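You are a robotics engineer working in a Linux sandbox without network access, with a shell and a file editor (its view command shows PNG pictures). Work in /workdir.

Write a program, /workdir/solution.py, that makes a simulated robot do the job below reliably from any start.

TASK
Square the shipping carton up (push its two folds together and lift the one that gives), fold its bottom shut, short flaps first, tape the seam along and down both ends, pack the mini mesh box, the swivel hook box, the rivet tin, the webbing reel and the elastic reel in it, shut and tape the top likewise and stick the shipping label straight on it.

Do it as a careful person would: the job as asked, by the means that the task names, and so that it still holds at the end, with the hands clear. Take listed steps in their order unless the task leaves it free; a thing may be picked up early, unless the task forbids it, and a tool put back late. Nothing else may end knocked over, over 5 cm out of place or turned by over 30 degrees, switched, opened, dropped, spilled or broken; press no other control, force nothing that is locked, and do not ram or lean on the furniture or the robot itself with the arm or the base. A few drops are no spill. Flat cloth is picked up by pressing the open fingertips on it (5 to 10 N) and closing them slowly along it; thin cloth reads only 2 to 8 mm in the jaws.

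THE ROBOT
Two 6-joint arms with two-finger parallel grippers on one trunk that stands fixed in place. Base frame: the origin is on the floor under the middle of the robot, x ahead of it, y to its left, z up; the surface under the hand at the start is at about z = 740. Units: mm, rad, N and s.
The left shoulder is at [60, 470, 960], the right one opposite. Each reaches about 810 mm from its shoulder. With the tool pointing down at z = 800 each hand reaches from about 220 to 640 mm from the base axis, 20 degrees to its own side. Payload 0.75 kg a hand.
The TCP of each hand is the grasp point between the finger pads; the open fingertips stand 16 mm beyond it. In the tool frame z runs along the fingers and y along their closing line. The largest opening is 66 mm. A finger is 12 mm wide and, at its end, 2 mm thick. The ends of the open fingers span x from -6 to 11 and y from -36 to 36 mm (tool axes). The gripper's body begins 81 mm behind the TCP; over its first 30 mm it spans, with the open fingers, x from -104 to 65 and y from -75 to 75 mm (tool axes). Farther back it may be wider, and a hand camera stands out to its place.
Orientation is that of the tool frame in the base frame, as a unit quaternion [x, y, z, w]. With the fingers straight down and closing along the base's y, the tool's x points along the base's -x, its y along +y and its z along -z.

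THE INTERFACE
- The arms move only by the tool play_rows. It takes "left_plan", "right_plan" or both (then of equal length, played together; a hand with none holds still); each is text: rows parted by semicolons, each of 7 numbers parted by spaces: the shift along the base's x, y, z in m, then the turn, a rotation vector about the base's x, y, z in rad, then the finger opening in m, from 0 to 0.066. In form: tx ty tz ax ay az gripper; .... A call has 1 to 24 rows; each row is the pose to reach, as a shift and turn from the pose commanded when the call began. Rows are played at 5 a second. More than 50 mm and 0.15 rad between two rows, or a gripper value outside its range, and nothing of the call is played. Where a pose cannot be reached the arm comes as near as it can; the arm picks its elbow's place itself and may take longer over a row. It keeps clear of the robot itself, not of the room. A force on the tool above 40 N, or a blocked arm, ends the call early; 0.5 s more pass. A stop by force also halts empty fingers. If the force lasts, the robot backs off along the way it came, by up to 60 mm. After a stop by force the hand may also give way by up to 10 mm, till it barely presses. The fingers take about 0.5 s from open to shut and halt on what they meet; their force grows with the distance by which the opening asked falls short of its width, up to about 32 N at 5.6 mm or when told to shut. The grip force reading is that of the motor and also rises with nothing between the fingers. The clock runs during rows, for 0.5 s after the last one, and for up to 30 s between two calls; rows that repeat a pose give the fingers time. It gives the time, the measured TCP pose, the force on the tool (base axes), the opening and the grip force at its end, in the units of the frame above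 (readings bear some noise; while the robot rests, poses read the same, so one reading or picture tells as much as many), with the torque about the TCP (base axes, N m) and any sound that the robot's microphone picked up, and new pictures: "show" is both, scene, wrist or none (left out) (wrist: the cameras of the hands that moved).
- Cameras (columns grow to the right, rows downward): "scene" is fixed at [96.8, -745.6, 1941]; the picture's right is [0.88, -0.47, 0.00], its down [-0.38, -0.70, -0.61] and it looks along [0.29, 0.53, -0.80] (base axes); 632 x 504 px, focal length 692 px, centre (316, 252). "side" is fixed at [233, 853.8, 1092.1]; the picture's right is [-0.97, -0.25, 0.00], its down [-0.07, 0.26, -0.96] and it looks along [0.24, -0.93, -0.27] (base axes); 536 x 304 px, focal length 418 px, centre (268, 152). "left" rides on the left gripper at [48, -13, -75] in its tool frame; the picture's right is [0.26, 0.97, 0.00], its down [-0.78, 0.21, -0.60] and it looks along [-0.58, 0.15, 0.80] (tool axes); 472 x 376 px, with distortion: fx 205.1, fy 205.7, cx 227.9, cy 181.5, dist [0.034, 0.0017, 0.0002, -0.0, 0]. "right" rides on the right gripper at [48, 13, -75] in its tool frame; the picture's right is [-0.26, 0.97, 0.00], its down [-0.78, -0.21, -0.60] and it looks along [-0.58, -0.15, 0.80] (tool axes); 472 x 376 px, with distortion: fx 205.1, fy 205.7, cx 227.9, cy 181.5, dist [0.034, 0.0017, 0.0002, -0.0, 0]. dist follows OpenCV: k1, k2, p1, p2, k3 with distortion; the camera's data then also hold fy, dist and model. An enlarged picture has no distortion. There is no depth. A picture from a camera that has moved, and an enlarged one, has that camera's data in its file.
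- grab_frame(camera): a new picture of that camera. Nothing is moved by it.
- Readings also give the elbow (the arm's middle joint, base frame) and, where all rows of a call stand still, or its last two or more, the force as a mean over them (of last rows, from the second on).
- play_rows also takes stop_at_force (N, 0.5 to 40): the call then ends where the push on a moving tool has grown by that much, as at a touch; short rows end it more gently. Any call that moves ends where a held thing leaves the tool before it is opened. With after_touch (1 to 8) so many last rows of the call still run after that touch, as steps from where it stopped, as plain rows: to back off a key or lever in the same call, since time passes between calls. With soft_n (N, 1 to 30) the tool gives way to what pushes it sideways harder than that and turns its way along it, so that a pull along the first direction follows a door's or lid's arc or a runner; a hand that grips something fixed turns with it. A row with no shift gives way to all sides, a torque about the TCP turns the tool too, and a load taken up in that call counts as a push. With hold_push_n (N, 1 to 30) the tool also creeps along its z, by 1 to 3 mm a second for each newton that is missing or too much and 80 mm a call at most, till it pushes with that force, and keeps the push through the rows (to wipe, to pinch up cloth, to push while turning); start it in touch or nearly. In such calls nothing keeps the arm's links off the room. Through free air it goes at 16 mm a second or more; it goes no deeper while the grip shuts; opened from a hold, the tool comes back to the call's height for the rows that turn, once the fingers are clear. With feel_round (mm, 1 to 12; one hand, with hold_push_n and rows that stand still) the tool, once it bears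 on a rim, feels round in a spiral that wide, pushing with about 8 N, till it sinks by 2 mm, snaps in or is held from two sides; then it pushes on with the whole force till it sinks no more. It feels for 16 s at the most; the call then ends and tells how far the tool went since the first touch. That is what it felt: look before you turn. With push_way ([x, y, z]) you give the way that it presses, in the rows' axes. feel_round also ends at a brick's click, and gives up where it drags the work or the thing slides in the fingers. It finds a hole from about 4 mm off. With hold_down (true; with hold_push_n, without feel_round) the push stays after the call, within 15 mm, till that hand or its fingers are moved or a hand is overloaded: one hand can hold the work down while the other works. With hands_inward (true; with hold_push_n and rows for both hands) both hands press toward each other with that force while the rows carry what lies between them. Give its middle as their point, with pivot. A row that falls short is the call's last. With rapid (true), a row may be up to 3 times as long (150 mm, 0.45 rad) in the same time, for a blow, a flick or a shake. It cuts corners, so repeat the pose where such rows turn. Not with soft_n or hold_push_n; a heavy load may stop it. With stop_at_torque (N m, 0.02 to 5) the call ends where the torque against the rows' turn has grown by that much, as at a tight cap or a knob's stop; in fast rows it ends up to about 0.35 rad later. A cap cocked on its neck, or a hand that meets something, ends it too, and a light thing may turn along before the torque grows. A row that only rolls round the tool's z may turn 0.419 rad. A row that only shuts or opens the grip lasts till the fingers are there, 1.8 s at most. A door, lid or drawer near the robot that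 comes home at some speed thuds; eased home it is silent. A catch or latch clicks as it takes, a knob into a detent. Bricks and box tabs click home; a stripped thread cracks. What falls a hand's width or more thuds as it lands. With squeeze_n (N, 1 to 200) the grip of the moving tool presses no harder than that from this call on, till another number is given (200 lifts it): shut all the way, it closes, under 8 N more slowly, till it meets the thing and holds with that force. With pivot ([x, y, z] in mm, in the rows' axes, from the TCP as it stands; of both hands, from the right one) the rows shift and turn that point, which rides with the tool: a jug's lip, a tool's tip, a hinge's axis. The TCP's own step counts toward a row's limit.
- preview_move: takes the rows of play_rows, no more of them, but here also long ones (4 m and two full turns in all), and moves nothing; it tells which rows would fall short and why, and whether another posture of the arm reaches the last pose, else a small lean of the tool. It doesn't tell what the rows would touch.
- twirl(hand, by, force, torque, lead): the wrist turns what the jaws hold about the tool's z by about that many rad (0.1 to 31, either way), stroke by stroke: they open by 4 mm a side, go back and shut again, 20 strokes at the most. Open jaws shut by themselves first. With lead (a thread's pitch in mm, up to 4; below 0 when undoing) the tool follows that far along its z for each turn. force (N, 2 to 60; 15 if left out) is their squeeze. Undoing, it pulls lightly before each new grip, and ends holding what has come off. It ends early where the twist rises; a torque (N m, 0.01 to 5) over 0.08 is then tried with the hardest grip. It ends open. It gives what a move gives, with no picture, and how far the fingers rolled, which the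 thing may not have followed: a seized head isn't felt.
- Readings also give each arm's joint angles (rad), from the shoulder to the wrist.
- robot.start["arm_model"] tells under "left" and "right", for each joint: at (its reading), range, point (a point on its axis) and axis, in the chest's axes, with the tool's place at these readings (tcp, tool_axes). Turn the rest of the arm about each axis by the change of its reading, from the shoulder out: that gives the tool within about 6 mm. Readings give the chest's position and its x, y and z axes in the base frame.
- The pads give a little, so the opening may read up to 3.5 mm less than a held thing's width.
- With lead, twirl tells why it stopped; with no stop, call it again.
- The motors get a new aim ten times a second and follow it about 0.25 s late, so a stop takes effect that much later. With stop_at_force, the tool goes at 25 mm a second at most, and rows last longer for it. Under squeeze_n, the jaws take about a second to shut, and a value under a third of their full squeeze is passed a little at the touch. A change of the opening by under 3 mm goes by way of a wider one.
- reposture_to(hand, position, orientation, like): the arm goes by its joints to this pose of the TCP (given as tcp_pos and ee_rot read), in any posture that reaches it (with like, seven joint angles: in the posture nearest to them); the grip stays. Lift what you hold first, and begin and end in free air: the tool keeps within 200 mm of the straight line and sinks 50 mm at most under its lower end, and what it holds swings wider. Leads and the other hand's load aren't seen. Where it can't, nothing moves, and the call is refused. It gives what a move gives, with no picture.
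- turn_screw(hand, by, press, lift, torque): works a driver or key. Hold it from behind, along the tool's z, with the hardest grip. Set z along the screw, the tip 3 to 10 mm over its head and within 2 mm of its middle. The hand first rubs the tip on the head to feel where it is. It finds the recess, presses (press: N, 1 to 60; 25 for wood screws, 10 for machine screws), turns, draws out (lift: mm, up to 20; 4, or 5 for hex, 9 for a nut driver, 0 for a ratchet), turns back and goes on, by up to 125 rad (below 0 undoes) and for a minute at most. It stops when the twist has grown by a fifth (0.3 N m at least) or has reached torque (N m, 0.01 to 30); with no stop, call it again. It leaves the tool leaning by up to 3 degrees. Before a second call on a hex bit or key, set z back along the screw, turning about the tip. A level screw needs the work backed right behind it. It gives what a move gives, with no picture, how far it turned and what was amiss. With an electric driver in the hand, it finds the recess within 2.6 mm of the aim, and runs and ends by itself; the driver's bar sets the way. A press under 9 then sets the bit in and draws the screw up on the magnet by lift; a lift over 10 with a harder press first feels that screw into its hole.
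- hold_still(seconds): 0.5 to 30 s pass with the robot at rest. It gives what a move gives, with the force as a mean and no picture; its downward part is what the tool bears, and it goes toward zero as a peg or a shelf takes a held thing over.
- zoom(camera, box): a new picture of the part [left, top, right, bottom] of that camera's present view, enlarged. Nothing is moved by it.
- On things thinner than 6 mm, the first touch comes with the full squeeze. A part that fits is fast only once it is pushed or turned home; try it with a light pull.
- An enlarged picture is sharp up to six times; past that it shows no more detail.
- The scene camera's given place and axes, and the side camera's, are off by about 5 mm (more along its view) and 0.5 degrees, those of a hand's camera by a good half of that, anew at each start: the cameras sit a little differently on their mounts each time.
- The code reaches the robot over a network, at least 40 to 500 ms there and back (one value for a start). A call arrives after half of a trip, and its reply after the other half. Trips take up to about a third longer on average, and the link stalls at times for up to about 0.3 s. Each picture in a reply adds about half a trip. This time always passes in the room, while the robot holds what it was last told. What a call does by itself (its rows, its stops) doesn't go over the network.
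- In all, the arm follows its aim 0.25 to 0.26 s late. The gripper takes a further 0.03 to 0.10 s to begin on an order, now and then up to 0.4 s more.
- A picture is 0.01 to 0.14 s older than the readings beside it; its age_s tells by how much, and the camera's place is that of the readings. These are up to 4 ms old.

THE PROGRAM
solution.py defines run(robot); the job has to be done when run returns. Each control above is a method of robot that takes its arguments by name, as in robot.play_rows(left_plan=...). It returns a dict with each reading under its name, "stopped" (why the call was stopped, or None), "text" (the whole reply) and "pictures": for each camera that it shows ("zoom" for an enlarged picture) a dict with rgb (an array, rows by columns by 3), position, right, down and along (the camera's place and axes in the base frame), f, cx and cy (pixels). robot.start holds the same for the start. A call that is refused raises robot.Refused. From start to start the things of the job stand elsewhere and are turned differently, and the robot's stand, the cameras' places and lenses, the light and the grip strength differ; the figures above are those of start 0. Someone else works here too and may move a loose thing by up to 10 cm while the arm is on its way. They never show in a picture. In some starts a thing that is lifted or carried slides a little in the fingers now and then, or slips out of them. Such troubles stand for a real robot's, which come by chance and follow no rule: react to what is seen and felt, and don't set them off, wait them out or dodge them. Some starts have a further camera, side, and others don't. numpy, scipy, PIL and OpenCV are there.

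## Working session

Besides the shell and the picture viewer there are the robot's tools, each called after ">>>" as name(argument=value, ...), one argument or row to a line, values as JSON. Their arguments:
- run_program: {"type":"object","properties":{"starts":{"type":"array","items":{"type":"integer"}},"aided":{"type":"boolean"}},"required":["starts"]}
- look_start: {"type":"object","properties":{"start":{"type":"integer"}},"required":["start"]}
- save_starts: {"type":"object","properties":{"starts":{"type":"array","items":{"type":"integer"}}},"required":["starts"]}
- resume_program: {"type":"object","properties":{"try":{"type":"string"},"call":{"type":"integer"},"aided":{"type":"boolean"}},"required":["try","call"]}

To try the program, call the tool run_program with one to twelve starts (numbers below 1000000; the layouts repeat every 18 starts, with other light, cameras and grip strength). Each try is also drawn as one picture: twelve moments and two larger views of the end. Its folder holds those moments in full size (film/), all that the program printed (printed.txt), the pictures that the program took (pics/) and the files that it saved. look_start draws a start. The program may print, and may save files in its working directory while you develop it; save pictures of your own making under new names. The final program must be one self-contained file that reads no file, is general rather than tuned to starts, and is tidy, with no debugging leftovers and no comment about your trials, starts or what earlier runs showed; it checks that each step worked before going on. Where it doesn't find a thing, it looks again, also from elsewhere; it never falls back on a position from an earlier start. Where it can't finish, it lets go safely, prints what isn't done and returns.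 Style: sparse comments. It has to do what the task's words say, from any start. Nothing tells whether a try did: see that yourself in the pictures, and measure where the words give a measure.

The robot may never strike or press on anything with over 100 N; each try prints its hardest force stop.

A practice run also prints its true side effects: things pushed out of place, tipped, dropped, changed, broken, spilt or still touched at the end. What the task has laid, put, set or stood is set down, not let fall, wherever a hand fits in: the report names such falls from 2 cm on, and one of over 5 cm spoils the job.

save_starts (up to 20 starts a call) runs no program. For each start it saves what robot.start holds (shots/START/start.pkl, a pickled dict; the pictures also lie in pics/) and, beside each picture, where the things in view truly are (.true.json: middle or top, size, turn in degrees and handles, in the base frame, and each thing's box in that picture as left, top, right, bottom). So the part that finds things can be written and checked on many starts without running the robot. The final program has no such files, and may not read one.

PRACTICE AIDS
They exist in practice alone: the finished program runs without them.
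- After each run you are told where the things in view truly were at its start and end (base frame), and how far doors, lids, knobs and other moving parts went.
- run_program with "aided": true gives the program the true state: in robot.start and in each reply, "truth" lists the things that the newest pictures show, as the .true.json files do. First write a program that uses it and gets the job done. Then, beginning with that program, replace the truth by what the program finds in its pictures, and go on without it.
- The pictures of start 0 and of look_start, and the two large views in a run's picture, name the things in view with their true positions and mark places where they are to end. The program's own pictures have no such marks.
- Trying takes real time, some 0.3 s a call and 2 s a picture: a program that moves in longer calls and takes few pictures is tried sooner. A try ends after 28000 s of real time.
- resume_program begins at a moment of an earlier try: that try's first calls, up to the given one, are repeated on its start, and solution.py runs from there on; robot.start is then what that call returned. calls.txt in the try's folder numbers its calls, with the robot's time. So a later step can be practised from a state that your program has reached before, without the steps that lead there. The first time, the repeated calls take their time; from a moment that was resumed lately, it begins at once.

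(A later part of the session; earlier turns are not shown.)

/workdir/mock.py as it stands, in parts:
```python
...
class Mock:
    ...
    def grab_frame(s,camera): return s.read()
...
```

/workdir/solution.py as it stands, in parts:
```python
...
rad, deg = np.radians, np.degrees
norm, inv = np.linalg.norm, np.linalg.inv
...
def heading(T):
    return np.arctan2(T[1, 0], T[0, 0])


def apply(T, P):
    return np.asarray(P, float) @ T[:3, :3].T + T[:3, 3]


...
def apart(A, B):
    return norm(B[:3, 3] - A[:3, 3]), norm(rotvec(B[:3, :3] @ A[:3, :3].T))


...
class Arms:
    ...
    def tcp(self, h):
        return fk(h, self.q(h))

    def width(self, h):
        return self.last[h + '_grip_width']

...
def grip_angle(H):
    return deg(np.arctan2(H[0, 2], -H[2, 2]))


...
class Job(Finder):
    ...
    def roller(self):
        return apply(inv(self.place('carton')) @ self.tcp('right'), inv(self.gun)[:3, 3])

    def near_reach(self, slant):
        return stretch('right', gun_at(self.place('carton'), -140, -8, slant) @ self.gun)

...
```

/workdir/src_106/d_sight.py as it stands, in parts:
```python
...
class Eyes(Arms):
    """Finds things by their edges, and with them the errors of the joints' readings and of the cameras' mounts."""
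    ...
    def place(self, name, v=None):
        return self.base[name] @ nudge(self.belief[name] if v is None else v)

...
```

```bash
cd /workdir; cat > inst_tail.py <<'EOF'


# ---- dev instrumentation
import traceback, pickle, copy
def _log(*a): print(*a, file=open('log.txt', 'a'))
def _at(n=2):
    skip = ('go', 'move', 'clasp', 'settle', 'feel', 'play', 'view', 'run', 'w', '_at', 'after', 'follow', '<listcomp>', '<genexpr>', '<lambda>')
    f = [x for x in traceback.extract_stack() if x.filename.endswith('solution.py') and x.name not in skip]
    return ' '.join('%s:%d' % (x.name, x.lineno) for x in f[-n:])
def _wrap(cls, name, after=None, errors=True):
    old = getattr(cls, name)
    def w(s, *a, **k):
        try: r = old(s, *a, **k)
        except Failed as e:
            if errors: _log('%.0f' % s.last['clock'], '!!', name, type(e).__name__, e, '|', _at(3))
            raise
        if after:
            o = after(s, r, *a, **k)
            if o: _log('%.0f' % s.last['clock'], o)
        return r
    setattr(cls, name, w)
_view = Eyes.view
def _v(s, camera, picture=None):
    picture = picture or s.robot.grab_frame(camera=camera)['pictures'][camera]
    v = _view(s, camera, picture); v.picture = picture; v.last = {k: x for k, x in s.last.items() if k != 'pictures'}
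    return v
Eyes.view = _v
_n = [0]
def _found(s, r, name, views, *a, **k):
    if not r:
        _n[0] += 1
        pickle.dump(dict(name=name, views=[(v.camera, v.picture, v.last) for v in views], belief=s.belief, base=s.base, mount=s.mount, args=a, kw={n: x for n, x in k.items() if n != 'bias'}), open('miss_%d.pkl' % _n[0], 'wb'))
        return '!! miss %d %s share %.2f | %s' % (_n[0], name, s.share, _at(3))
    if s.share < k.get('least', .5) + .06: return '   weak %s %.2f | %s' % (name, s.share, _at(2))
def _fit(s, r, *a, **k): s.share = np.median(list(r.values()))
_wrap(Eyes, 'fit', _fit)
_wrap(Finder, 'find', _found)
_wrap(Arms, 'play', lambda s, r, rows, grips, **k: not r and '!! STOP %s | %s | %s' % (s.last['stopped'][:90], _at(3), [(s.tcp(h)[:3, 3].round(), np.round(s.last[h + '_wrist_force'])) for h in grips]))
_wrap(Arms, 'swing')
_wrap(Arms, 'viewpoint')
_wrap(Job, 'see_tape', lambda s, r: '   tape %s' % np.round(r, 2))
_wrap(Job, 'open_up', lambda s, r, h: not r and '!! open_up failed %s' % h)
_wrap(Job, 'true_up', lambda s, r: '   true_up')
_wrap(Job, 'carry_carton', lambda s, r, stops, a: len(stops) < 8 and '   recentred')
_wrap(Job, 'see_carton', lambda s, r, *a, **k: '      carton %s %.0f sh %.0f %s | %s' % (r[0][:2, 3].round(), deg(heading(r[0])), deg(s.belief['carton'][6]), np.round(list(r[1].values())), _at(1)))
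_wrap(Job, 'take_gun', lambda s, r, K: '   gun %s H%s a%.0f reach %.0f' % (r, s.gun[:3, 3].round(), grip_angle(s.gun), s.near_reach(48)))
_wrap(Job, 'seek_gun', lambda s, r: '   lie %s %s %s %.0f' % (*r, s.place(r[0])[:2, 3].round(), deg(heading(s.place(r[0])))))
_wrap(Job, 'hang_gun', lambda s, r, G: '!! hang %s' % r)
_wrap(Job, 'drag_gun', lambda s, r, G: '!! drag')
_wrap(Job, 'tape_spans', lambda s, r: not r and '!! no span')
_wrap(Job, 'bear', lambda s, r, end, z, slant: '      bear %d z %d pry %d g %.1f roller %s' % (end, z, r, s.width('right'), s.roller().round()))
_wrap(Job, 'rub', lambda s, r, end, *st: end < 0 and st[0][0] < -40 and '      rub %s g %.1f roller %s' % (st[-1], s.width('right'), s.roller().round()))
_wrap(Job, 'see_label', lambda s, r, L: '   seat %s' % (r is not None and (r[:2, 3].round(), round(deg(heading(r)), 1)),))
_wrap(Job, 'see_packed', lambda s, r, name, *a: '      packed %s %s' % (name, apply(inv(s.place('carton')), s.place(name)[:3, 3])[:2].round()))
_wrap(Job, 'slide', lambda s, r, name, goal: '   slid %s off %.0f' % (name, apart(s.place(name), goal)[0]))
EOF
cat > inst.sh <<'EOF'
cd /workdir; python3 build.py x; cat inst_tail.py >> solution.py
EOF
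grep -n "def view" -A12 src/d_sight.py; grep -n "def fit" -A50 src/d_sight.py | grep -n "return\|def "; sh inst.sh; python3 -c "import solution"
```

```text
164:    def view(self, camera, picture=None):
165-        if picture is None:
166-            picture = self.robot.grab_frame(camera=camera)['pictures'][camera]
167-        view = View(camera, picture, self.reading(camera) if camera in SIDE else None)
168-        C = self.eye(view)
169-        for h in SIDE:
170-            elbow, wrist, T = links(h, self.q(h))
171-            for finger in open_fingers(self.width(h)):
172-                view.cover(C, apply(T, finger), 3 if h == camera else 8)
173-            if h != camera:
174-                for part in PALM_PARTS:
175-                    view.cover(C, apply(T, part), 10)
176-                for a, b in itertools.pairwise([shoulder(h) - 100 * Z, shoulder(h), elbow, wrist]):
1:237:    def fit(self, names, views, starts={}, reaches=(5, 3.5, 2.5, 1.5, 1.5)):
37:273-        return {name: good[owner == i].sum() / ((owner == i).sum() + 2) for i, name in enumerate(names)}
39:275-    def attempt(self, names, views, least=.5, **options):
46:282-            return shares
49:285-    def loosen(self, views):
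```

>>> run_program(
  starts=[168,169,170,171,172,173,174,175,176,177,178,179],
)

```text
start 168: the program ran to its end; ended at 1300 s after 681 calls; force stops 0; side effects: none; picture: runs/107_start168/film.png
truly, at the start (base frame, mm): shipping carton middle [405.0, 79.0, 742.0], turned -94.0 degrees; mini mesh box middle [650.0, 349.0, 762.0], turned -87.0 degrees; shipping carton inside top [360.0, 82.0, 828.0], turned -94.0 degrees; swivel hook box middle [563.0, 389.0, 757.0], turned -87.0 degrees; rivet tin middle [569.0, 288.0, 756.0], turned -87.0 degrees; webbing reel middle [476.0, 389.0, 759.0], turned -87.0 degrees; elastic reel middle [482.0, 290.0, 765.0], turned -87.0 degrees; shipping label middle [689.0, -343.0, 815.0], turned -91.0 degrees; shipping carton back bottom flap middle [299.0, -84.0, 752.0], turned to 0.0 degrees (shut 90.0, open 0.0); shipping carton back wall middle [393.0, -90.0, 752.0], turned to 178.0 degrees (shut 90.0, open 0.0); shipping carton front bottom flap middle [311.0, 86.0, 742.0], turned to 0.0 degrees (shut 90.0, open 0.0); shipping carton left bottom flap middle [317.0, 120.0, 749.0], turned to 0.0 degrees (shut 90.0, open 0.0); shipping carton left wall middle [407.0, 114.0, 749.0], turned to 2.0 degrees (shut 90.0, open 0.0); shipping carton back top flap middle [487.0, -97.0, 752.0], turned to 0.0 degrees (shut 90.0, open 0.0); shipping carton left top flap middle [497.0, 108.0, 749.0], turned to 0.0 degrees (shut 90.0, open 0.0); shipping carton front top flap middle [498.0, 73.0, 742.0], turned to 0.0 degrees (shut 90.0, open 0.0)
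truly, at the end (base frame, mm): shipping carton middle [305.0, -76.0, 792.0], turned 147.0 degrees; mini mesh box middle [352.0, -3.0, 761.0], turned -123.0 degrees; shipping carton inside top [352.0, -3.0, 748.0], turned 147.0 degrees; swivel hook box middle [277.0, 29.0, 760.0], turned -118.0 degrees; rivet tin middle [418.0, -58.0, 759.0], turned 169.0 degrees; webbing reel middle [337.0, -26.0, 794.0], turned 145.0 degrees; elastic reel middle [368.0, 25.0, 800.0], turned 168.0 degrees; shipping label middle [327.0, -36.0, 845.0], turned 57.0 degrees; blue tape gun middle [422.0, -309.0, 769.0], turned -5.0 degrees; picking tray middle [563.0, 350.0, 746.0], turned -86.0 degrees; shipping carton front top flap middle [329.0, -39.0, 843.0], turned to 90.2 degrees (shut 90.0, open 0.0); shipping carton left top flap middle [417.0, -45.0, 839.0], turned to 89.9 degrees (shut 90.0, open 0.0); shipping carton back top flap middle [374.0, 35.0, 843.0], turned to 90.1 degrees (shut 90.0, open 0.0); shipping carton back wall middle [398.0, 71.0, 792.0], turned to 90.8 degrees (shut 90.0, open 0.0); shipping carton right top flap middle [286.0, 41.0, 839.0], turned to 89.9 degrees (shut 90.0, open 0.0); shipping carton left wall middle [454.0, -68.0, 792.0], turned to 89.2 degrees (shut 90.0, open 0.0)
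truly, parts that move: shipping carton back bottom flap turns from 90 (shut) to 0 (open) degrees: 0 at the start, -1.5 to 90.3 on the way, 90 at the end; shipping carton back wall turns from 90 (shut) to 0 (open) degrees: 178 at the start, 45 to 178 on the way, 90.8 at the end; shipping carton front bottom flap turns from 90 (shut) to 0 (open) degrees: 0 at the start, -1.4 to 90.3 on the way, 90 at the end; shipping carton left bottom flap turns from 90 (shut) to 0 (open) degrees: 0 at the start, 0 to 145.9 on the way, 89.7 at the end; shipping carton left wall turns from 90 (shut) to 0 (open) degrees: 2 at the start, 2 to 135.1 on the way, 89.2 at the end; shipping carton back top flap turns from 90 (shut) to 0 (open) degrees: 0 at the start, -75.5 to 90.3 on the way, 90.1 at the end; shipping carton left top flap turns from 90 (shut) to 0 (open) degrees: 0 at the start, 0 to 141.3 on the way, 89.9 at the end; shipping carton front top flap turns from 90 (shut) to 0 (open) degrees: 0 at the start, -75.7 to 90.3 on the way, 90.2 at the end
The carton is packed and labelled.

start 169: the program ran to its end; ended at 1311 s after 662 calls; force stops 1, the hardest at 45 N; side effects: none; picture: runs/107_start169/film.png
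truly, at the start (base frame, mm): shipping carton middle [479.0, 42.0, 742.0], turned -102.0 degrees; mini mesh box middle [376.0, 383.0, 762.0], turned 80.0 degrees; shipping carton inside top [435.0, 52.0, 828.0], turned -102.0 degrees; swivel hook box middle [452.0, 324.0, 757.0], turned 80.0 degrees; rivet tin middle [470.0, 424.0, 756.0], turned 80.0 degrees; webbing reel middle [536.0, 303.0, 759.0], turned 80.0 degrees; elastic reel middle [554.0, 402.0, 765.0], turned 80.0 degrees; shipping label middle [716.0, -348.0, 815.0], turned -89.0 degrees; shipping carton back bottom flap middle [351.0, -104.0, 752.0], turned to 0.0 degrees (shut 90.0, open 0.0); shipping carton front bottom flap middle [387.0, 62.0, 742.0], turned to 0.0 degrees (shut 90.0, open 0.0); shipping carton right bottom flap middle [347.0, -139.0, 745.0], turned to -0.0 degrees (shut 90.0, open 0.0); shipping carton back wall middle [443.0, -124.0, 752.0], turned to 178.0 degrees (shut 90.0, open 0.0); shipping carton left bottom flap middle [398.0, 96.0, 749.0], turned to 0.0 degrees (shut 90.0, open 0.0); shipping carton right wall middle [435.0, -158.0, 745.0], turned to 2.0 degrees (shut 90.0, open 0.0); shipping carton left wall middle [486.0, 77.0, 749.0], turned to 2.0 degrees (shut 90.0, open 0.0); shipping carton back top flap middle [534.0, -144.0, 752.0], turned to 0.0 degrees (shut 90.0, open 0.0)
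truly, at the end (base frame, mm): shipping carton middle [304.0, -77.0, 792.0], turned 146.0 degrees; mini mesh box middle [350.0, -5.0, 761.0], turned 55.0 degrees; shipping carton inside top [352.0, -5.0, 748.0], turned 146.0 degrees; swivel hook box middle [275.0, 31.0, 760.0], turned 60.0 degrees; rivet tin middle [414.0, -58.0, 759.0], turned -31.0 degrees; webbing reel middle [334.0, -30.0, 794.0], turned -35.0 degrees; elastic reel middle [369.0, 19.0, 800.0], turned -35.0 degrees; shipping label middle [328.0, -38.0, 845.0], turned 56.0 degrees; blue tape gun middle [471.0, -356.0, 769.0], turned -6.0 degrees; picking tray middle [466.0, 366.0, 746.0], turned 80.0 degrees; shipping carton front top flap middle [328.0, -42.0, 843.0], turned to 90.2 degrees (shut 90.0, open 0.0); shipping carton left top flap middle [416.0, -49.0, 839.0], turned to 89.9 degrees (shut 90.0, open 0.0); shipping carton right top flap middle [286.0, 39.0, 839.0], turned to 89.9 degrees (shut 90.0, open 0.0); shipping carton back top flap middle [375.0, 32.0, 843.0], turned to 90.1 degrees (shut 90.0, open 0.0); shipping carton back wall middle [399.0, 68.0, 792.0], turned to 90.6 degrees (shut 90.0, open 0.0); shipping carton left wall middle [452.0, -73.0, 792.0], turned to 89.4 degrees (shut 90.0, open 0.0)
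truly, parts that move: shipping carton back bottom flap turns from 90 (shut) to 0 (open) degrees: 0 at the start, -1.4 to 90.3 on the way, 90 at the end; shipping carton front bottom flap turns from 90 (shut) to 0 (open) degrees: 0 at the start, -1.4 to 90.3 on the way, 90 at the end; shipping carton right bottom flap turns from 90 (shut) to 0 (open) degrees: -0 at the start, -0 to 143.1 on the way, 89.7 at the end; shipping carton back wall turns from 90 (shut) to 0 (open) degrees: 178 at the start, 45 to 178 on the way, 90.6 at the end; shipping carton left bottom flap turns from 90 (shut) to 0 (open) degrees: 0 at the start, 0 to 145.9 on the way, 89.7 at the end; shipping carton right wall turns from 90 (shut) to 0 (open) degrees: 2 at the start, 2 to 135 on the way, 89.4 at the end; shipping carton left wall turns from 90 (shut) to 0 (open) degrees: 2 at the start, 2 to 135 on the way, 89.4 at the end; shipping carton back top flap turns from 90 (shut) to 0 (open) degrees: 0 at the start, -74.6 to 90.3 on the way, 90.1 at the end
The carton is packed and labelled.

start 170: the program ran to its end; ended at 1260 s after 691 calls; force stops 1, the hardest at 40 N; side effects: none; picture: runs/107_start170/film.png
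truly, at the start (base frame, mm): mini mesh box middle [483.0, 398.0, 762.0], turned 93.0 degrees; shipping carton inside top [413.0, 149.0, 828.0], turned -118.0 degrees; swivel hook box middle [570.0, 358.0, 757.0], turned 93.0 degrees; rivet tin middle [565.0, 460.0, 756.0], turned 93.0 degrees; webbing reel middle [657.0, 357.0, 759.0], turned 93.0 degrees; elastic reel middle [652.0, 457.0, 765.0], turned 93.0 degrees; shipping label middle [644.0, -299.0, 815.0], turned -93.0 degrees; shipping carton back wall middle [371.0, -21.0, 752.0], turned to 178.0 degrees (shut 90.0, open 0.0); shipping carton right wall middle [354.0, -52.0, 745.0], turned to 2.0 degrees (shut 90.0, open 0.0); shipping carton back bottom flap middle [288.0, 23.0, 752.0], turned to 0.0 degrees (shut 90.0, open 0.0); shipping carton right bottom flap middle [275.0, -9.0, 745.0], turned to -0.0 degrees (shut 90.0, open 0.0); shipping carton back top flap middle [454.0, -66.0, 752.0], turned to 0.0 degrees (shut 90.0, open 0.0); shipping carton right top flap middle [433.0, -95.0, 745.0], turned to -0.0 degrees (shut 90.0, open 0.0); shipping carton front bottom flap middle [369.0, 173.0, 742.0], turned to 0.0 degrees (shut 90.0, open 0.0); shipping carton left wall middle [469.0, 159.0, 749.0], turned to 2.0 degrees (shut 90.0, open 0.0); shipping carton front top flap middle [534.0, 83.0, 742.0], turned to 0.0 degrees (shut 90.0, open 0.0)
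truly, at the end (base frame, mm): shipping carton middle [303.0, -80.0, 792.0], turned 145.0 degrees; mini mesh box middle [350.0, -1.0, 761.0], turned 55.0 degrees; shipping carton inside top [354.0, -9.0, 748.0], turned 145.0 degrees; swivel hook box middle [275.0, 31.0, 760.0], turned 59.0 degrees; rivet tin middle [413.0, -61.0, 759.0], turned -32.0 degrees; webbing reel middle [336.0, -35.0, 794.0], turned -36.0 degrees; elastic reel middle [373.0, 15.0, 800.0], turned -36.0 degrees; shipping label middle [329.0, -42.0, 845.0], turned 55.0 degrees; blue tape gun middle [393.0, -288.0, 769.0], turned 36.0 degrees; shipping carton left top flap middle [417.0, -54.0, 839.0], turned to 89.9 degrees (shut 90.0, open 0.0); shipping carton front top flap middle [328.0, -44.0, 843.0], turned to 90.2 degrees (shut 90.0, open 0.0); shipping carton right top flap middle [289.0, 38.0, 839.0], turned to 89.9 degrees (shut 90.0, open 0.0); shipping carton back top flap middle [377.0, 28.0, 843.0], turned to 90.1 degrees (shut 90.0, open 0.0); picking tray middle [571.0, 409.0, 746.0], turned 93.0 degrees; shipping carton back wall middle [402.0, 63.0, 792.0], turned to 90.8 degrees (shut 90.0, open 0.0); shipping carton left wall middle [452.0, -79.0, 792.0], turned to 89.2 degrees (shut 90.0, open 0.0)
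truly, parts that move: shipping carton back wall turns from 90 (shut) to 0 (open) degrees: 178 at the start, 45 to 178 on the way, 90.8 at the end; shipping carton right wall turns from 90 (shut) to 0 (open) degrees: 2 at the start, 2 to 135 on the way, 89.2 at the end; shipping carton back bottom flap turns from 90 (shut) to 0 (open) degrees: 0 at the start, -1.5 to 90.3 on the way, 90 at the end; shipping carton right bottom flap turns from 90 (shut) to 0 (open) degrees: -0 at the start, -0 to 143.2 on the way, 89.7 at the end; shipping carton back top flap turns from 90 (shut) to 0 (open) degrees: 0 at the start, -78.2 to 90.3 on the way, 90.1 at the end; shipping carton right top flap turns from 90 (shut) to 0 (open) degrees: -0 at the start, -0 to 139.3 on the way, 89.9 at the end; shipping carton front bottom flap turns from 90 (shut) to 0 (open) degrees: 0 at the start, -1.4 to 90.3 on the way, 90 at the end; shipping carton left wall turns from 90 (shut) to 0 (open) degrees: 2 at the start, 2 to 135 on the way, 89.2 at the end
The carton is packed and labelled.

start 171: the program ran to its end; ended at 1097 s after 606 calls; force stops 0; side effects: picking tray was pushed out of place; picture: runs/107_start171/film.png
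truly, at the start (base frame, mm): shipping carton middle [473.0, 58.0, 742.0], turned -86.0 degrees; mini mesh box middle [523.0, 319.0, 762.0], turned -92.0 degrees; shipping carton inside top [428.0, 55.0, 828.0], turned -86.0 degrees; swivel hook box middle [440.0, 368.0, 757.0], turned -92.0 degrees; rivet tin middle [436.0, 266.0, 756.0], turned -92.0 degrees; webbing reel middle [353.0, 376.0, 759.0], turned -92.0 degrees; elastic reel middle [349.0, 276.0, 765.0], turned -92.0 degrees; shipping label middle [671.0, -376.0, 815.0], turned -62.0 degrees; shipping carton back bottom flap middle [391.0, -118.0, 752.0], turned to 0.0 degrees (shut 90.0, open 0.0); shipping carton front bottom flap middle [379.0, 52.0, 742.0], turned to 0.0 degrees (shut 90.0, open 0.0); shipping carton left bottom flap middle [380.0, 87.0, 749.0], turned to 0.0 degrees (shut 90.0, open 0.0); shipping carton back wall middle [484.0, -111.0, 752.0], turned to 178.0 degrees (shut 90.0, open 0.0); shipping carton left wall middle [470.0, 93.0, 749.0], turned to 2.0 degrees (shut 90.0, open 0.0); shipping carton back top flap middle [578.0, -105.0, 752.0], turned to 0.0 degrees (shut 90.0, open 0.0); shipping carton front top flap middle [566.0, 65.0, 742.0], turned to 0.0 degrees (shut 90.0, open 0.0); shipping carton left top flap middle [560.0, 100.0, 749.0], turned to 0.0 degrees (shut 90.0, open 0.0)
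truly, at the end (base frame, mm): shipping carton middle [320.0, 11.0, 792.0], turned 118.0 degrees; mini mesh box middle [394.0, 49.0, 761.0], turned -153.0 degrees; shipping carton inside top [397.0, 52.0, 748.0], turned 118.0 degrees; swivel hook box middle [343.0, 119.0, 760.0], turned 32.0 degrees; rivet tin middle [426.0, -28.0, 759.0], turned 139.0 degrees; webbing reel middle [371.0, 37.0, 794.0], turned 116.0 degrees; elastic reel middle [422.0, 62.0, 800.0], turned 140.0 degrees; shipping label middle [672.0, -376.0, 815.0], turned -62.0 degrees; blue tape gun middle [446.0, -306.0, 769.0], turned 17.0 degrees; shipping carton right top flap middle [360.0, 122.0, 841.0], turned to 87.2 degrees (shut 90.0, open 0.0); shipping carton right wall middle [339.0, 160.0, 792.0], turned to 89.4 degrees (shut 90.0, open 0.0); picking tray middle [437.0, 413.0, 746.0], turned -93.0 degrees; shipping carton back top flap middle [447.0, 80.0, 876.0], turned to 41.2 degrees (shut 90.0, open 0.0); shipping carton front top flap middle [350.0, 27.0, 869.0], turned to 52.9 degrees (shut 90.0, open 0.0); shipping carton back wall middle [473.0, 94.0, 792.0], turned to 90.6 degrees (shut 90.0, open 0.0); shipping carton left wall middle [454.0, -55.0, 792.0], turned to 89.4 degrees (shut 90.0, open 0.0)
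truly, parts that move: shipping carton back bottom flap turns from 90 (shut) to 0 (open) degrees: 0 at the start, -1.5 to 90.3 on the way, 90 at the end; shipping carton front bottom flap turns from 90 (shut) to 0 (open) degrees: 0 at the start, -0.8 to 90.3 on the way, 90 at the end; shipping carton left bottom flap turns from 90 (shut) to 0 (open) degrees: 0 at the start, 0 to 145.5 on the way, 89.7 at the end; shipping carton back wall turns from 90 (shut) to 0 (open) degrees: 178 at the start, 45 to 178 on the way, 90.6 at the end; shipping carton left wall turns from 90 (shut) to 0 (open) degrees: 2 at the start, 2 to 135 on the way, 89.4 at the end; shipping carton back top flap turns from 90 (shut) to 0 (open) degrees: 0 at the start, -77.2 to 89.4 on the way, 41.2 at the end; shipping carton front top flap turns from 90 (shut) to 0 (open) degrees: 0 at the start, -76.1 to 90 on the way, 52.9 at the end; shipping carton left top flap turns from 90 (shut) to 0 (open) degrees: 0 at the start, 0 to 141.3 on the way, 87.9 at the end
Stopped: Can't pickle <class '<run_path>.Belief'>: import of module '<run_path>' failed. Not done: taping the top, labelling, putting the tray back.

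start 172: the program ran to its end; ended at 1380 s after 679 calls; force stops 0; side effects: none; picture: runs/107_start172/film.png
truly, at the start (base frame, mm): shipping carton middle [385.0, 102.0, 742.0], turned -102.0 degrees; mini mesh box middle [605.0, 254.0, 762.0], turned 180.0 degrees; shipping carton inside top [341.0, 111.0, 828.0], turned -102.0 degrees; swivel hook box middle [650.0, 339.0, 757.0], turned 180.0 degrees; rivet tin middle [548.0, 339.0, 756.0], turned 180.0 degrees; webbing reel middle [655.0, 426.0, 759.0], turned 180.0 degrees; elastic reel middle [555.0, 426.0, 765.0], turned 180.0 degrees; shipping label middle [607.0, -333.0, 815.0], turned -76.0 degrees; shipping carton back wall middle [349.0, -64.0, 752.0], turned to 178.0 degrees (shut 90.0, open 0.0); shipping carton back bottom flap middle [258.0, -45.0, 752.0], turned to 0.0 degrees (shut 90.0, open 0.0); shipping carton back top flap middle [441.0, -84.0, 752.0], turned to 0.0 degrees (shut 90.0, open 0.0); shipping carton left wall middle [392.0, 136.0, 749.0], turned to 2.0 degrees (shut 90.0, open 0.0); shipping carton front bottom flap middle [293.0, 122.0, 742.0], turned to 0.0 degrees (shut 90.0, open 0.0); shipping carton left bottom flap middle [304.0, 155.0, 749.0], turned to 0.0 degrees (shut 90.0, open 0.0); shipping carton front top flap middle [477.0, 82.0, 742.0], turned to 0.0 degrees (shut 90.0, open 0.0); shipping carton left top flap middle [480.0, 118.0, 749.0], turned to 0.0 degrees (shut 90.0, open 0.0)
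truly, at the end (base frame, mm): shipping carton middle [301.0, -79.0, 792.0], turned 144.0 degrees; mini mesh box middle [355.0, -5.0, 761.0], turned 54.0 degrees; shipping carton inside top [352.0, -10.0, 748.0], turned 144.0 degrees; swivel hook box middle [276.0, 27.0, 760.0], turned 59.0 degrees; rivet tin middle [415.0, -64.0, 759.0], turned 58.0 degrees; webbing reel middle [334.0, -36.0, 794.0], turned 54.0 degrees; elastic reel middle [372.0, 10.0, 800.0], turned 54.0 degrees; shipping label middle [327.0, -40.0, 845.0], turned 54.0 degrees; blue tape gun middle [356.0, -302.0, 769.0], turned -18.0 degrees; shipping carton left top flap middle [415.0, -56.0, 839.0], turned to 89.9 degrees (shut 90.0, open 0.0); shipping carton front top flap middle [327.0, -45.0, 843.0], turned to 90.2 degrees (shut 90.0, open 0.0); shipping carton right top flap middle [288.0, 38.0, 839.0], turned to 89.9 degrees (shut 90.0, open 0.0); shipping carton back top flap middle [376.0, 27.0, 843.0], turned to 90.1 degrees (shut 90.0, open 0.0); shipping carton back wall middle [402.0, 62.0, 792.0], turned to 90.8 degrees (shut 90.0, open 0.0); shipping carton left wall middle [450.0, -81.0, 792.0], turned to 89.2 degrees (shut 90.0, open 0.0); shipping carton right wall middle [253.0, 63.0, 792.0], turned to 89.2 degrees (shut 90.0, open 0.0)
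truly, parts that move: shipping carton back wall turns from 90 (shut) to 0 (open) degrees: 178 at the start, 45 to 178 on the way, 90.8 at the end; shipping carton back bottom flap turns from 90 (shut) to 0 (open) degrees: 0 at the start, -1.4 to 90.3 on the way, 90 at the end; shipping carton back top flap turns from 90 (shut) to 0 (open) degrees: 0 at the start, -76.4 to 90.3 on the way, 90.1 at the end; shipping carton left wall turns from 90 (shut) to 0 (open) degrees: 2 at the start, 2 to 135 on the way, 89.2 at the end; shipping carton front bottom flap turns from 90 (shut) to 0 (open) degrees: 0 at the start, -1.2 to 90.3 on the way, 90 at the end; shipping carton left bottom flap turns from 90 (shut) to 0 (open) degrees: 0 at the start, 0 to 147.2 on the way, 89.7 at the end; shipping carton front top flap turns from 90 (shut) to 0 (open) degrees: 0 at the start, -76.3 to 90.3 on the way, 90.2 at the end; shipping carton left top flap turns from 90 (shut) to 0 (open) degrees: 0 at the start, 0 to 141.3 on the way, 89.9 at the end
The carton is packed and labelled.

start 173: the program ran to its end; ended at 1593 s after 690 calls; force stops 0; side effects: none; picture: runs/107_start173/film.png
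truly, at the start (base frame, mm): shipping carton middle [464.0, 30.0, 742.0], turned -93.0 degrees; mini mesh box middle [733.0, 327.0, 762.0], turned -110.0 degrees; shipping carton inside top [419.0, 33.0, 828.0], turned -93.0 degrees; swivel hook box middle [669.0, 398.0, 757.0], turned -110.0 degrees; rivet tin middle [634.0, 302.0, 756.0], turned -110.0 degrees; webbing reel middle [589.0, 432.0, 759.0], turned -110.0 degrees; elastic reel middle [555.0, 338.0, 765.0], turned -110.0 degrees; shipping label middle [672.0, -343.0, 815.0], turned -126.0 degrees; shipping carton back bottom flap middle [360.0, -134.0, 752.0], turned to 0.0 degrees (shut 90.0, open 0.0); shipping carton front bottom flap middle [370.0, 35.0, 742.0], turned to 0.0 degrees (shut 90.0, open 0.0); shipping carton right bottom flap middle [362.0, -170.0, 745.0], turned to -0.0 degrees (shut 90.0, open 0.0); shipping carton back wall middle [454.0, -140.0, 752.0], turned to 178.0 degrees (shut 90.0, open 0.0); shipping carton left bottom flap middle [376.0, 70.0, 749.0], turned to 0.0 degrees (shut 90.0, open 0.0); shipping carton left wall middle [465.0, 65.0, 749.0], turned to 2.0 degrees (shut 90.0, open 0.0); shipping carton back top flap middle [548.0, -145.0, 752.0], turned to 0.0 degrees (shut 90.0, open 0.0); shipping carton front top flap middle [557.0, 25.0, 742.0], turned to 0.0 degrees (shut 90.0, open 0.0)
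truly, at the end (base frame, mm): shipping carton middle [311.0, -74.0, 792.0], turned 146.0 degrees; mini mesh box middle [358.0, -2.0, 761.0], turned 55.0 degrees; shipping carton inside top [359.0, -2.0, 748.0], turned 146.0 degrees; swivel hook box middle [283.0, 33.0, 760.0], turned 60.0 degrees; rivet tin middle [420.0, -60.0, 759.0], turned 146.0 degrees; webbing reel middle [342.0, -27.0, 794.0], turned 121.0 degrees; elastic reel middle [377.0, 23.0, 800.0], turned 145.0 degrees; shipping label middle [332.0, -34.0, 845.0], turned 56.0 degrees; blue tape gun middle [415.0, -333.0, 769.0], turned 20.0 degrees; shipping carton front top flap middle [335.0, -38.0, 843.0], turned to 90.2 degrees (shut 90.0, open 0.0); shipping carton left top flap middle [423.0, -45.0, 839.0], turned to 89.9 degrees (shut 90.0, open 0.0); shipping carton back top flap middle [381.0, 35.0, 843.0], turned to 90.1 degrees (shut 90.0, open 0.0); shipping carton back wall middle [405.0, 71.0, 792.0], turned to 90.7 degrees (shut 90.0, open 0.0); shipping carton left wall middle [459.0, -69.0, 792.0], turned to 89.3 degrees (shut 90.0, open 0.0); picking tray middle [651.0, 361.0, 746.0], turned -110.0 degrees; shipping carton left bottom flap middle [423.0, -45.0, 745.0], turned to 89.7 degrees (shut 90.0, open 0.0)
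truly, parts that move: shipping carton back bottom flap turns from 90 (shut) to 0 (open) degrees: 0 at the start, -1.4 to 90.3 on the way, 90 at the end; shipping carton front bottom flap turns from 90 (shut) to 0 (open) degrees: 0 at the start, -1.4 to 90.3 on the way, 90 at the end; shipping carton right bottom flap turns from 90 (shut) to 0 (open) degrees: -0 at the start, -0 to 141.4 on the way, 89.7 at the end; shipping carton back wall turns from 90 (shut) to 0 (open) degrees: 178 at the start, 45 to 178 on the way, 90.7 at the end; shipping carton left bottom flap turns from 90 (shut) to 0 (open) degrees: 0 at the start, 0 to 146.8 on the way, 89.7 at the end; shipping carton left wall turns from 90 (shut) to 0 (open) degrees: 2 at the start, 2 to 135 on the way, 89.3 at the end; shipping carton back top flap turns from 90 (shut) to 0 (open) degrees: 0 at the start, -76.2 to 90.3 on the way, 90.1 at the end; shipping carton front top flap turns from 90 (shut) to 0 (open) degrees: 0 at the start, -74.7 to 90.3 on the way, 90.2 at the end
The carton is packed and labelled.

start 174: the program ran to its end; ended at 1263 s after 690 calls; force stops 0; side effects: none; picture: runs/107_start174/film.png
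truly, at the start (base frame, mm): shipping carton middle [395.0, 143.0, 742.0], turned -76.0 degrees; mini mesh box middle [673.0, 500.0, 762.0], turned 6.0 degrees; shipping carton inside top [352.0, 132.0, 828.0], turned -76.0 degrees; swivel hook box middle [637.0, 411.0, 757.0], turned 6.0 degrees; rivet tin middle [739.0, 421.0, 756.0], turned 6.0 degrees; webbing reel middle [641.0, 324.0, 759.0], turned 6.0 degrees; elastic reel middle [740.0, 334.0, 765.0], turned 6.0 degrees; shipping label middle [640.0, -303.0, 815.0], turned -93.0 degrees; shipping carton back bottom flap middle [346.0, -45.0, 752.0], turned to 0.0 degrees (shut 90.0, open 0.0); shipping carton back wall middle [437.0, -22.0, 752.0], turned to 178.0 degrees (shut 90.0, open 0.0); shipping carton right bottom flap middle [358.0, -78.0, 745.0], turned to -0.0 degrees (shut 90.0, open 0.0); shipping carton right wall middle [445.0, -56.0, 745.0], turned to 2.0 degrees (shut 90.0, open 0.0); shipping carton front bottom flap middle [304.0, 120.0, 742.0], turned to 0.0 degrees (shut 90.0, open 0.0); shipping carton left bottom flap middle [299.0, 155.0, 749.0], turned to 0.0 degrees (shut 90.0, open 0.0); shipping carton back top flap middle [528.0, 1.0, 752.0], turned to 0.0 degrees (shut 90.0, open 0.0); shipping carton left wall middle [386.0, 177.0, 749.0], turned to 2.0 degrees (shut 90.0, open 0.0)
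truly, at the end (base frame, mm): shipping carton middle [306.0, -75.0, 792.0], turned 145.0 degrees; mini mesh box middle [357.0, 2.0, 761.0], turned -126.0 degrees; shipping carton inside top [356.0, -4.0, 748.0], turned 145.0 degrees; swivel hook box middle [286.0, 33.0, 760.0], turned -122.0 degrees; rivet tin middle [416.0, -52.0, 759.0], turned -125.0 degrees; webbing reel middle [335.0, -24.0, 794.0], turned -103.0 degrees; elastic reel middle [370.0, 26.0, 800.0], turned -103.0 degrees; shipping label middle [332.0, -37.0, 845.0], turned 55.0 degrees; blue tape gun middle [410.0, -298.0, 769.0], turned -1.0 degrees; shipping carton left top flap middle [419.0, -48.0, 839.0], turned to 89.9 degrees (shut 90.0, open 0.0); shipping carton front top flap middle [331.0, -39.0, 843.0], turned to 90.1 degrees (shut 90.0, open 0.0); shipping carton right top flap middle [291.0, 42.0, 839.0], turned to 89.9 degrees (shut 90.0, open 0.0); shipping carton back top flap middle [379.0, 33.0, 843.0], turned to 90.1 degrees (shut 90.0, open 0.0); shipping carton back wall middle [404.0, 69.0, 792.0], turned to 90.7 degrees (shut 90.0, open 0.0); shipping carton left wall middle [455.0, -72.0, 792.0], turned to 89.3 degrees (shut 90.0, open 0.0); shipping carton right wall middle [255.0, 67.0, 792.0], turned to 89.3 degrees (shut 90.0, open 0.0)
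truly, parts that move: shipping carton back bottom flap turns from 90 (shut) to 0 (open) degrees: 0 at the start, -1.5 to 90.3 on the way, 90 at the end; shipping carton back wall turns from 90 (shut) to 0 (open) degrees: 178 at the start, 45 to 178 on the way, 90.7 at the end; shipping carton right bottom flap turns from 90 (shut) to 0 (open) degrees: -0 at the start, -0 to 143.6 on the way, 89.7 at the end; shipping carton right wall turns from 90 (shut) to 0 (open) degrees: 2 at the start, 2 to 135 on the way, 89.3 at the end; shipping carton front bottom flap turns from 90 (shut) to 0 (open) degrees: 0 at the start, -1.4 to 90.3 on the way, 90 at the end; shipping carton left bottom flap turns from 90 (shut) to 0 (open) degrees: 0 at the start, 0 to 145.8 on the way, 89.7 at the end; shipping carton back top flap turns from 90 (shut) to 0 (open) degrees: 0 at the start, -73 to 90.3 on the way, 90.1 at the end; shipping carton left wall turns from 90 (shut) to 0 (open) degrees: 2 at the start, 2 to 135 on the way, 89.3 at the end
The carton is packed and labelled.

start 175: the program ran to its end; ended at 1395 s after 683 calls; force stops 0; side effects: none; picture: runs/107_start175/film.png
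truly, at the start (base frame, mm): shipping carton middle [465.0, 39.0, 742.0], turned -100.0 degrees; mini mesh box middle [406.0, 343.0, 762.0], turned 97.0 degrees; shipping carton inside top [421.0, 47.0, 828.0], turned -100.0 degrees; swivel hook box middle [496.0, 309.0, 757.0], turned 97.0 degrees; rivet tin middle [484.0, 410.0, 756.0], turned 97.0 degrees; webbing reel middle [583.0, 314.0, 759.0], turned 97.0 degrees; elastic reel middle [571.0, 413.0, 765.0], turned 97.0 degrees; shipping label middle [673.0, -316.0, 815.0], turned -122.0 degrees; shipping carton back bottom flap middle [342.0, -112.0, 752.0], turned to 0.0 degrees (shut 90.0, open 0.0); shipping carton back wall middle [435.0, -129.0, 752.0], turned to 178.0 degrees (shut 90.0, open 0.0); shipping carton front bottom flap middle [373.0, 55.0, 742.0], turned to 0.0 degrees (shut 90.0, open 0.0); shipping carton left bottom flap middle [383.0, 89.0, 749.0], turned to 0.0 degrees (shut 90.0, open 0.0); shipping carton back top flap middle [527.0, -145.0, 752.0], turned to 0.0 degrees (shut 90.0, open 0.0); shipping carton left wall middle [471.0, 73.0, 749.0], turned to 2.0 degrees (shut 90.0, open 0.0); picking tray middle [495.0, 354.0, 746.0], turned 97.0 degrees; shipping carton front top flap middle [557.0, 22.0, 742.0], turned to 0.0 degrees (shut 90.0, open 0.0)
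truly, at the end (base frame, mm): shipping carton middle [305.0, -66.0, 792.0], turned 146.0 degrees; mini mesh box middle [353.0, 5.0, 761.0], turned 55.0 degrees; shipping carton inside top [354.0, 6.0, 748.0], turned 146.0 degrees; swivel hook box middle [277.0, 41.0, 760.0], turned 60.0 degrees; rivet tin middle [417.0, -47.0, 759.0], turned -11.0 degrees; webbing reel middle [336.0, -22.0, 794.0], turned -12.0 degrees; elastic reel middle [375.0, 26.0, 800.0], turned -36.0 degrees; shipping label middle [328.0, -29.0, 845.0], turned 57.0 degrees; blue tape gun middle [431.0, -379.0, 769.0], turned -5.0 degrees; picking tray middle [494.0, 355.0, 746.0], turned 97.0 degrees; shipping carton right top flap middle [288.0, 51.0, 839.0], turned to 89.9 degrees (shut 90.0, open 0.0); shipping carton back top flap middle [376.0, 43.0, 843.0], turned to 90.1 degrees (shut 90.0, open 0.0); shipping carton back wall middle [400.0, 79.0, 792.0], turned to 90.8 degrees (shut 90.0, open 0.0); shipping carton front top flap middle [329.0, -31.0, 843.0], turned to 90.2 degrees (shut 90.0, open 0.0); shipping carton left top flap middle [418.0, -38.0, 839.0], turned to 89.9 degrees (shut 90.0, open 0.0); shipping carton right wall middle [252.0, 74.0, 792.0], turned to 89.2 degrees (shut 90.0, open 0.0)
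truly, parts that move: shipping carton back bottom flap turns from 90 (shut) to 0 (open) degrees: 0 at the start, -0.3 to 90.3 on the way, 90 at the end; shipping carton back wall turns from 90 (shut) to 0 (open) degrees: 178 at the start, 45 to 178 on the way, 90.8 at the end; shipping carton front bottom flap turns from 90 (shut) to 0 (open) degrees: 0 at the start, 0 to 90.3 on the way, 90 at the end; shipping carton left bottom flap turns from 90 (shut) to 0 (open) degrees: 0 at the start, 0 to 146.3 on the way, 89.7 at the end; shipping carton back top flap turns from 90 (shut) to 0 (open) degrees: 0 at the start, -75.7 to 90.3 on the way, 90.1 at the end; shipping carton left wall turns from 90 (shut) to 0 (open) degrees: 2 at the start, 2 to 135 on the way, 89.2 at the end; shipping carton front top flap turns from 90 (shut) to 0 (open) degrees: 0 at the start, -76.2 to 90.3 on the way, 90.2 at the end; shipping carton left top flap turns from 90 (shut) to 0 (open) degrees: 0 at the start, 0 to 141.3 on the way, 89.9 at the end
The carton is packed and labelled.

start 176: the program ran to its end; ended at 1279 s after 680 calls; force stops 0; side effects: none; picture: runs/107_start176/film.png
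truly, at the start (base frame, mm): shipping carton middle [484.0, 63.0, 742.0], turned -95.0 degrees; mini mesh box middle [679.0, 328.0, 762.0], turned -102.0 degrees; shipping carton inside top [440.0, 67.0, 828.0], turned -95.0 degrees; swivel hook box middle [606.0, 390.0, 757.0], turned -102.0 degrees; rivet tin middle [584.0, 291.0, 756.0], turned -102.0 degrees; webbing reel middle [522.0, 414.0, 759.0], turned -102.0 degrees; elastic reel middle [501.0, 316.0, 765.0], turned -102.0 degrees; shipping label middle [672.0, -373.0, 815.0], turned -72.0 degrees; shipping carton back bottom flap middle [376.0, -97.0, 752.0], turned to 0.0 degrees (shut 90.0, open 0.0); shipping carton right bottom flap middle [377.0, -133.0, 745.0], turned to -0.0 degrees (shut 90.0, open 0.0); shipping carton back wall middle [469.0, -106.0, 752.0], turned to 178.0 degrees (shut 90.0, open 0.0); shipping carton front bottom flap middle [391.0, 72.0, 742.0], turned to 0.0 degrees (shut 90.0, open 0.0); shipping carton left bottom flap middle [398.0, 106.0, 749.0], turned to 0.0 degrees (shut 90.0, open 0.0); shipping carton left wall middle [488.0, 98.0, 749.0], turned to 2.0 degrees (shut 90.0, open 0.0); shipping carton back top flap middle [563.0, -114.0, 752.0], turned to 0.0 degrees (shut 90.0, open 0.0); shipping carton right top flap middle [556.0, -149.0, 745.0], turned to -0.0 degrees (shut 90.0, open 0.0)
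truly, at the end (base frame, mm): shipping carton middle [305.0, -78.0, 792.0], turned 145.0 degrees; mini mesh box middle [356.0, -10.0, 761.0], turned 54.0 degrees; shipping carton inside top [355.0, -7.0, 748.0], turned 145.0 degrees; swivel hook box middle [275.0, 34.0, 760.0], turned 58.0 degrees; rivet tin middle [415.0, -64.0, 759.0], turned 145.0 degrees; webbing reel middle [336.0, -32.0, 794.0], turned 121.0 degrees; elastic reel middle [370.0, 15.0, 800.0], turned 145.0 degrees; shipping label middle [327.0, -42.0, 845.0], turned 55.0 degrees; blue tape gun middle [450.0, -325.0, 769.0], turned 6.0 degrees; shipping carton front top flap middle [330.0, -43.0, 843.0], turned to 90.2 degrees (shut 90.0, open 0.0); shipping carton left top flap middle [418.0, -52.0, 839.0], turned to 90.0 degrees (shut 90.0, open 0.0); shipping carton back top flap middle [378.0, 30.0, 843.0], turned to 90.1 degrees (shut 90.0, open 0.0); shipping carton back wall middle [402.0, 66.0, 792.0], turned to 90.8 degrees (shut 90.0, open 0.0); picking tray middle [593.0, 350.0, 746.0], turned -102.0 degrees; shipping carton left wall middle [454.0, -76.0, 792.0], turned to 89.2 degrees (shut 90.0, open 0.0); shipping carton right wall middle [254.0, 64.0, 792.0], turned to 89.2 degrees (shut 90.0, open 0.0)
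truly, parts that move: shipping carton back bottom flap turns from 90 (shut) to 0 (open) degrees: 0 at the start, -0.7 to 90.3 on the way, 90 at the end; shipping carton right bottom flap turns from 90 (shut) to 0 (open) degrees: -0 at the start, -0 to 143.8 on the way, 89.7 at the end; shipping carton back wall turns from 90 (shut) to 0 (open) degrees: 178 at the start, 45 to 178 on the way, 90.8 at the end; shipping carton front bottom flap turns from 90 (shut) to 0 (open) degrees: 0 at the start, -0.6 to 90.3 on the way, 90 at the end; shipping carton left bottom flap turns from 90 (shut) to 0 (open) degrees: 0 at the start, 0 to 145.9 on the way, 89.7 at the end; shipping carton left wall turns from 90 (shut) to 0 (open) degrees: 2 at the start, 2 to 135 on the way, 89.2 at the end; shipping carton back top flap turns from 90 (shut) to 0 (open) degrees: 0 at the start, -75.2 to 90.3 on the way, 90.1 at the end; shipping carton right top flap turns from 90 (shut) to 0 (open) degrees: -0 at the start, -0 to 139.3 on the way, 90 at the end
The carton is packed and labelled.

start 177: the program ran to its end; ended at 911 s after 481 calls; force stops 0; side effects: picking tray was pushed out of place; picture: runs/107_start177/film.png
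truly, at the start (base frame, mm): shipping carton middle [453.0, 130.0, 742.0], turned -98.0 degrees; mini mesh box middle [563.0, 517.0, 762.0], turned 0.0 degrees; shipping carton inside top [409.0, 136.0, 828.0], turned -98.0 degrees; swivel hook box middle [518.0, 432.0, 757.0], turned 0.0 degrees; rivet tin middle [620.0, 432.0, 756.0], turned 0.0 degrees; webbing reel middle [513.0, 345.0, 759.0], turned 0.0 degrees; elastic reel middle [613.0, 345.0, 765.0], turned 0.0 degrees; shipping label middle [696.0, -312.0, 815.0], turned -97.0 degrees; shipping carton back bottom flap middle [338.0, -26.0, 752.0], turned to 0.0 degrees (shut 90.0, open 0.0); navy mesh sample middle [359.0, 755.0, 757.0]; shipping carton right bottom flap middle [337.0, -61.0, 745.0], turned to -0.0 degrees (shut 90.0, open 0.0); shipping carton back wall middle [431.0, -38.0, 752.0], turned to 178.0 degrees (shut 90.0, open 0.0); shipping carton right wall middle [426.0, -73.0, 745.0], turned to 2.0 degrees (shut 90.0, open 0.0); shipping carton front bottom flap middle [360.0, 143.0, 742.0], turned to 0.0 degrees (shut 90.0, open 0.0); shipping carton left bottom flap middle [369.0, 177.0, 749.0], turned to 0.0 degrees (shut 90.0, open 0.0); shipping carton back top flap middle [524.0, -51.0, 752.0], turned to 0.0 degrees (shut 90.0, open 0.0)
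truly, at the end (base frame, mm): shipping carton middle [303.0, -74.0, 792.0], turned 144.0 degrees; mini mesh box middle [353.0, -7.0, 762.0], turned -125.0 degrees; shipping carton inside top [355.0, -4.0, 748.0], turned 144.0 degrees; swivel hook box middle [275.0, 34.0, 760.0], turned -121.0 degrees; rivet tin middle [414.0, -61.0, 759.0], turned -130.0 degrees; webbing reel middle [335.0, -27.0, 795.0], turned -127.0 degrees; elastic reel middle [433.0, 9.0, 773.0], turned -120.0 degrees; shipping label middle [696.0, -312.0, 815.0], turned -97.0 degrees; blue tape gun middle [403.0, -276.0, 769.0], turned -2.0 degrees; shipping carton front top flap middle [286.0, -98.0, 875.0], turned to -42.5 degrees (shut 90.0, open 0.0); shipping carton back top flap middle [419.0, 92.0, 875.0], turned to -43.2 degrees (shut 90.0, open 0.0); shipping carton left top flap middle [451.0, -75.0, 882.0], turned to -0.0 degrees (shut 90.0, open 0.0); shipping carton right top flap middle [255.0, 69.0, 882.0], turned to 0.8 degrees (shut 90.0, open 0.0); shipping carton left wall middle [451.0, -75.0, 792.0], turned to 88.2 degrees (shut 90.0, open 0.0); shipping carton back wall middle [402.0, 69.0, 793.0], turned to 91.8 degrees (shut 90.0, open 0.0); picking tray middle [537.0, 489.0, 746.0], turned -1.0 degrees
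truly, parts that move: shipping carton back bottom flap turns from 90 (shut) to 0 (open) degrees: 0 at the start, -1.4 to 90.3 on the way, 89.9 at the end; shipping carton right bottom flap turns from 90 (shut) to 0 (open) degrees: -0 at the start, -0 to 142.3 on the way, 89.7 at the end; shipping carton back wall turns from 90 (shut) to 0 (open) degrees: 178 at the start, 45 to 178 on the way, 91.8 at the end; shipping carton right wall turns from 90 (shut) to 0 (open) degrees: 2 at the start, 2 to 135 on the way, 88.2 at the end; shipping carton front bottom flap turns from 90 (shut) to 0 (open) degrees: 0 at the start, -1.4 to 90.3 on the way, 90 at the end; shipping carton left bottom flap turns from 90 (shut) to 0 (open) degrees: 0 at the start, 0 to 145.8 on the way, 89.7 at the end; shipping carton back top flap turns from 90 (shut) to 0 (open) degrees: 0 at the start, -76.8 to 1.7 on the way, -43.2 at the end; shipping carton left wall turns from 90 (shut) to 0 (open) degrees: 2 at the start, 2 to 135 on the way, 88.2 at the end
Stopped: Can't pickle <class '<run_path>.Belief'>: import of module '<run_path>' failed. Not done: packing, folding the short top flaps, folding the long top flaps, taping the top, labelling, putting the tray back.

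start 178: the program ran to its end; ended at 252 s after 147 calls; force stops 0; side effects: picking tray was pushed out of place; picture: runs/107_start178/film.png
truly, at the start (base frame, mm): shipping carton middle [477.0, -42.0, 742.0], turned -83.0 degrees; mini mesh box middle [524.0, 330.0, 762.0], turned -2.0 degrees; shipping carton inside top [433.0, -47.0, 828.0], turned -83.0 degrees; swivel hook box middle [476.0, 246.0, 757.0], turned -2.0 degrees; rivet tin middle [578.0, 243.0, 756.0], turned -2.0 degrees; webbing reel middle [468.0, 160.0, 759.0], turned -2.0 degrees; elastic reel middle [568.0, 156.0, 765.0], turned -2.0 degrees; shipping label middle [709.0, -440.0, 815.0], turned -115.0 degrees; shipping carton front bottom flap middle [384.0, -53.0, 742.0], turned to 0.0 degrees (shut 90.0, open 0.0); shipping carton left bottom flap middle [384.0, -18.0, 749.0], turned to 0.0 degrees (shut 90.0, open 0.0); shipping carton back bottom flap middle [405.0, -222.0, 752.0], turned to 0.0 degrees (shut 90.0, open 0.0); shipping carton right bottom flap middle [413.0, -256.0, 745.0], turned to -0.0 degrees (shut 90.0, open 0.0); shipping carton left wall middle [473.0, -7.0, 749.0], turned to 2.0 degrees (shut 90.0, open 0.0); shipping carton back wall middle [498.0, -211.0, 752.0], turned to 178.0 degrees (shut 90.0, open 0.0); picking tray middle [521.0, 240.0, 746.0], turned -2.0 degrees; shipping carton right wall middle [502.0, -246.0, 745.0], turned to 2.0 degrees (shut 90.0, open 0.0)
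truly, at the end (base frame, mm): shipping carton middle [314.0, -58.0, 876.0], turned -14.0 degrees; mini mesh box middle [515.0, 477.0, 762.0], turned -2.0 degrees; shipping carton inside top [336.0, 26.0, 921.0], turned -14.0 degrees; swivel hook box middle [466.0, 394.0, 757.0], turned -3.0 degrees; rivet tin middle [568.0, 389.0, 756.0], turned -3.0 degrees; webbing reel middle [457.0, 307.0, 759.0], turned -3.0 degrees; elastic reel middle [557.0, 303.0, 765.0], turned -3.0 degrees; shipping label middle [709.0, -440.0, 815.0], turned -115.0 degrees; shipping carton back bottom flap middle [427.0, 73.0, 970.0], turned to -0.0 degrees (shut 90.0, open 0.0); shipping carton front bottom flap middle [314.0, -58.0, 970.0], turned to 0.1 degrees (shut 90.0, open 0.0); blue tape gun middle [455.0, -468.0, 769.0], turned 19.0 degrees; shipping carton back wall middle [427.0, 73.0, 876.0], turned to 116.9 degrees (shut 90.0, open 0.0); picking tray middle [511.0, 387.0, 746.0], turned -3.0 degrees; shipping carton left bottom flap middle [253.0, 38.0, 966.0], turned to 0.0 degrees (shut 90.0, open 0.0); shipping carton left wall middle [253.0, 38.0, 876.0], turned to 63.1 degrees (shut 90.0, open 0.0); shipping carton right bottom flap middle [488.0, -23.0, 966.0], turned to 0.0 degrees (shut 90.0, open 0.0)
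truly, parts that move: shipping carton front bottom flap turns from 90 (shut) to 0 (open) degrees: 0 at the start, 0 to 0.1 on the way, 0.1 at the end; shipping carton left bottom flap turns from 90 (shut) to 0 (open) degrees: 0 at the start, 0 to 0 on the way, 0 at the end; shipping carton back bottom flap turns from 90 (shut) to 0 (open) degrees: 0 at the start, 0 to 0 on the way, -0 at the end; shipping carton right bottom flap turns from 90 (shut) to 0 (open) degrees: -0 at the start, -0 to -0 on the way, 0 at the end; shipping carton left wall turns from 90 (shut) to 0 (open) degrees: 2 at the start, 2 to 135 on the way, 63.1 at the end; shipping carton back wall turns from 90 (shut) to 0 (open) degrees: 178 at the start, 45 to 178 on the way, 116.9 at the end; shipping carton right wall turns from 90 (shut) to 0 (open) degrees: 2 at the start, 2 to 135 on the way, 63.1 at the end; shipping carton left top flap turns from 90 (shut) to 0 (open) degrees: 0 at the start, 0 to 0 on the way, 0 at the end
Stopped: Can't pickle <class '<run_path>.Belief'>: import of module '<run_path>' failed. Not done: standing it on end, folding the short bottom flaps, folding the long bottom flaps, taping the bottom, turning the carton over, spreading the long top flaps, packing, folding the short top flaps, folding the long top flaps, taping the top, labelling, putting the tray back.

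start 179: the program ran to its end; ended at 1306 s after 696 calls; force stops 1, the hardest at 43 N; side effects: none; picture: runs/107_start179/film.png
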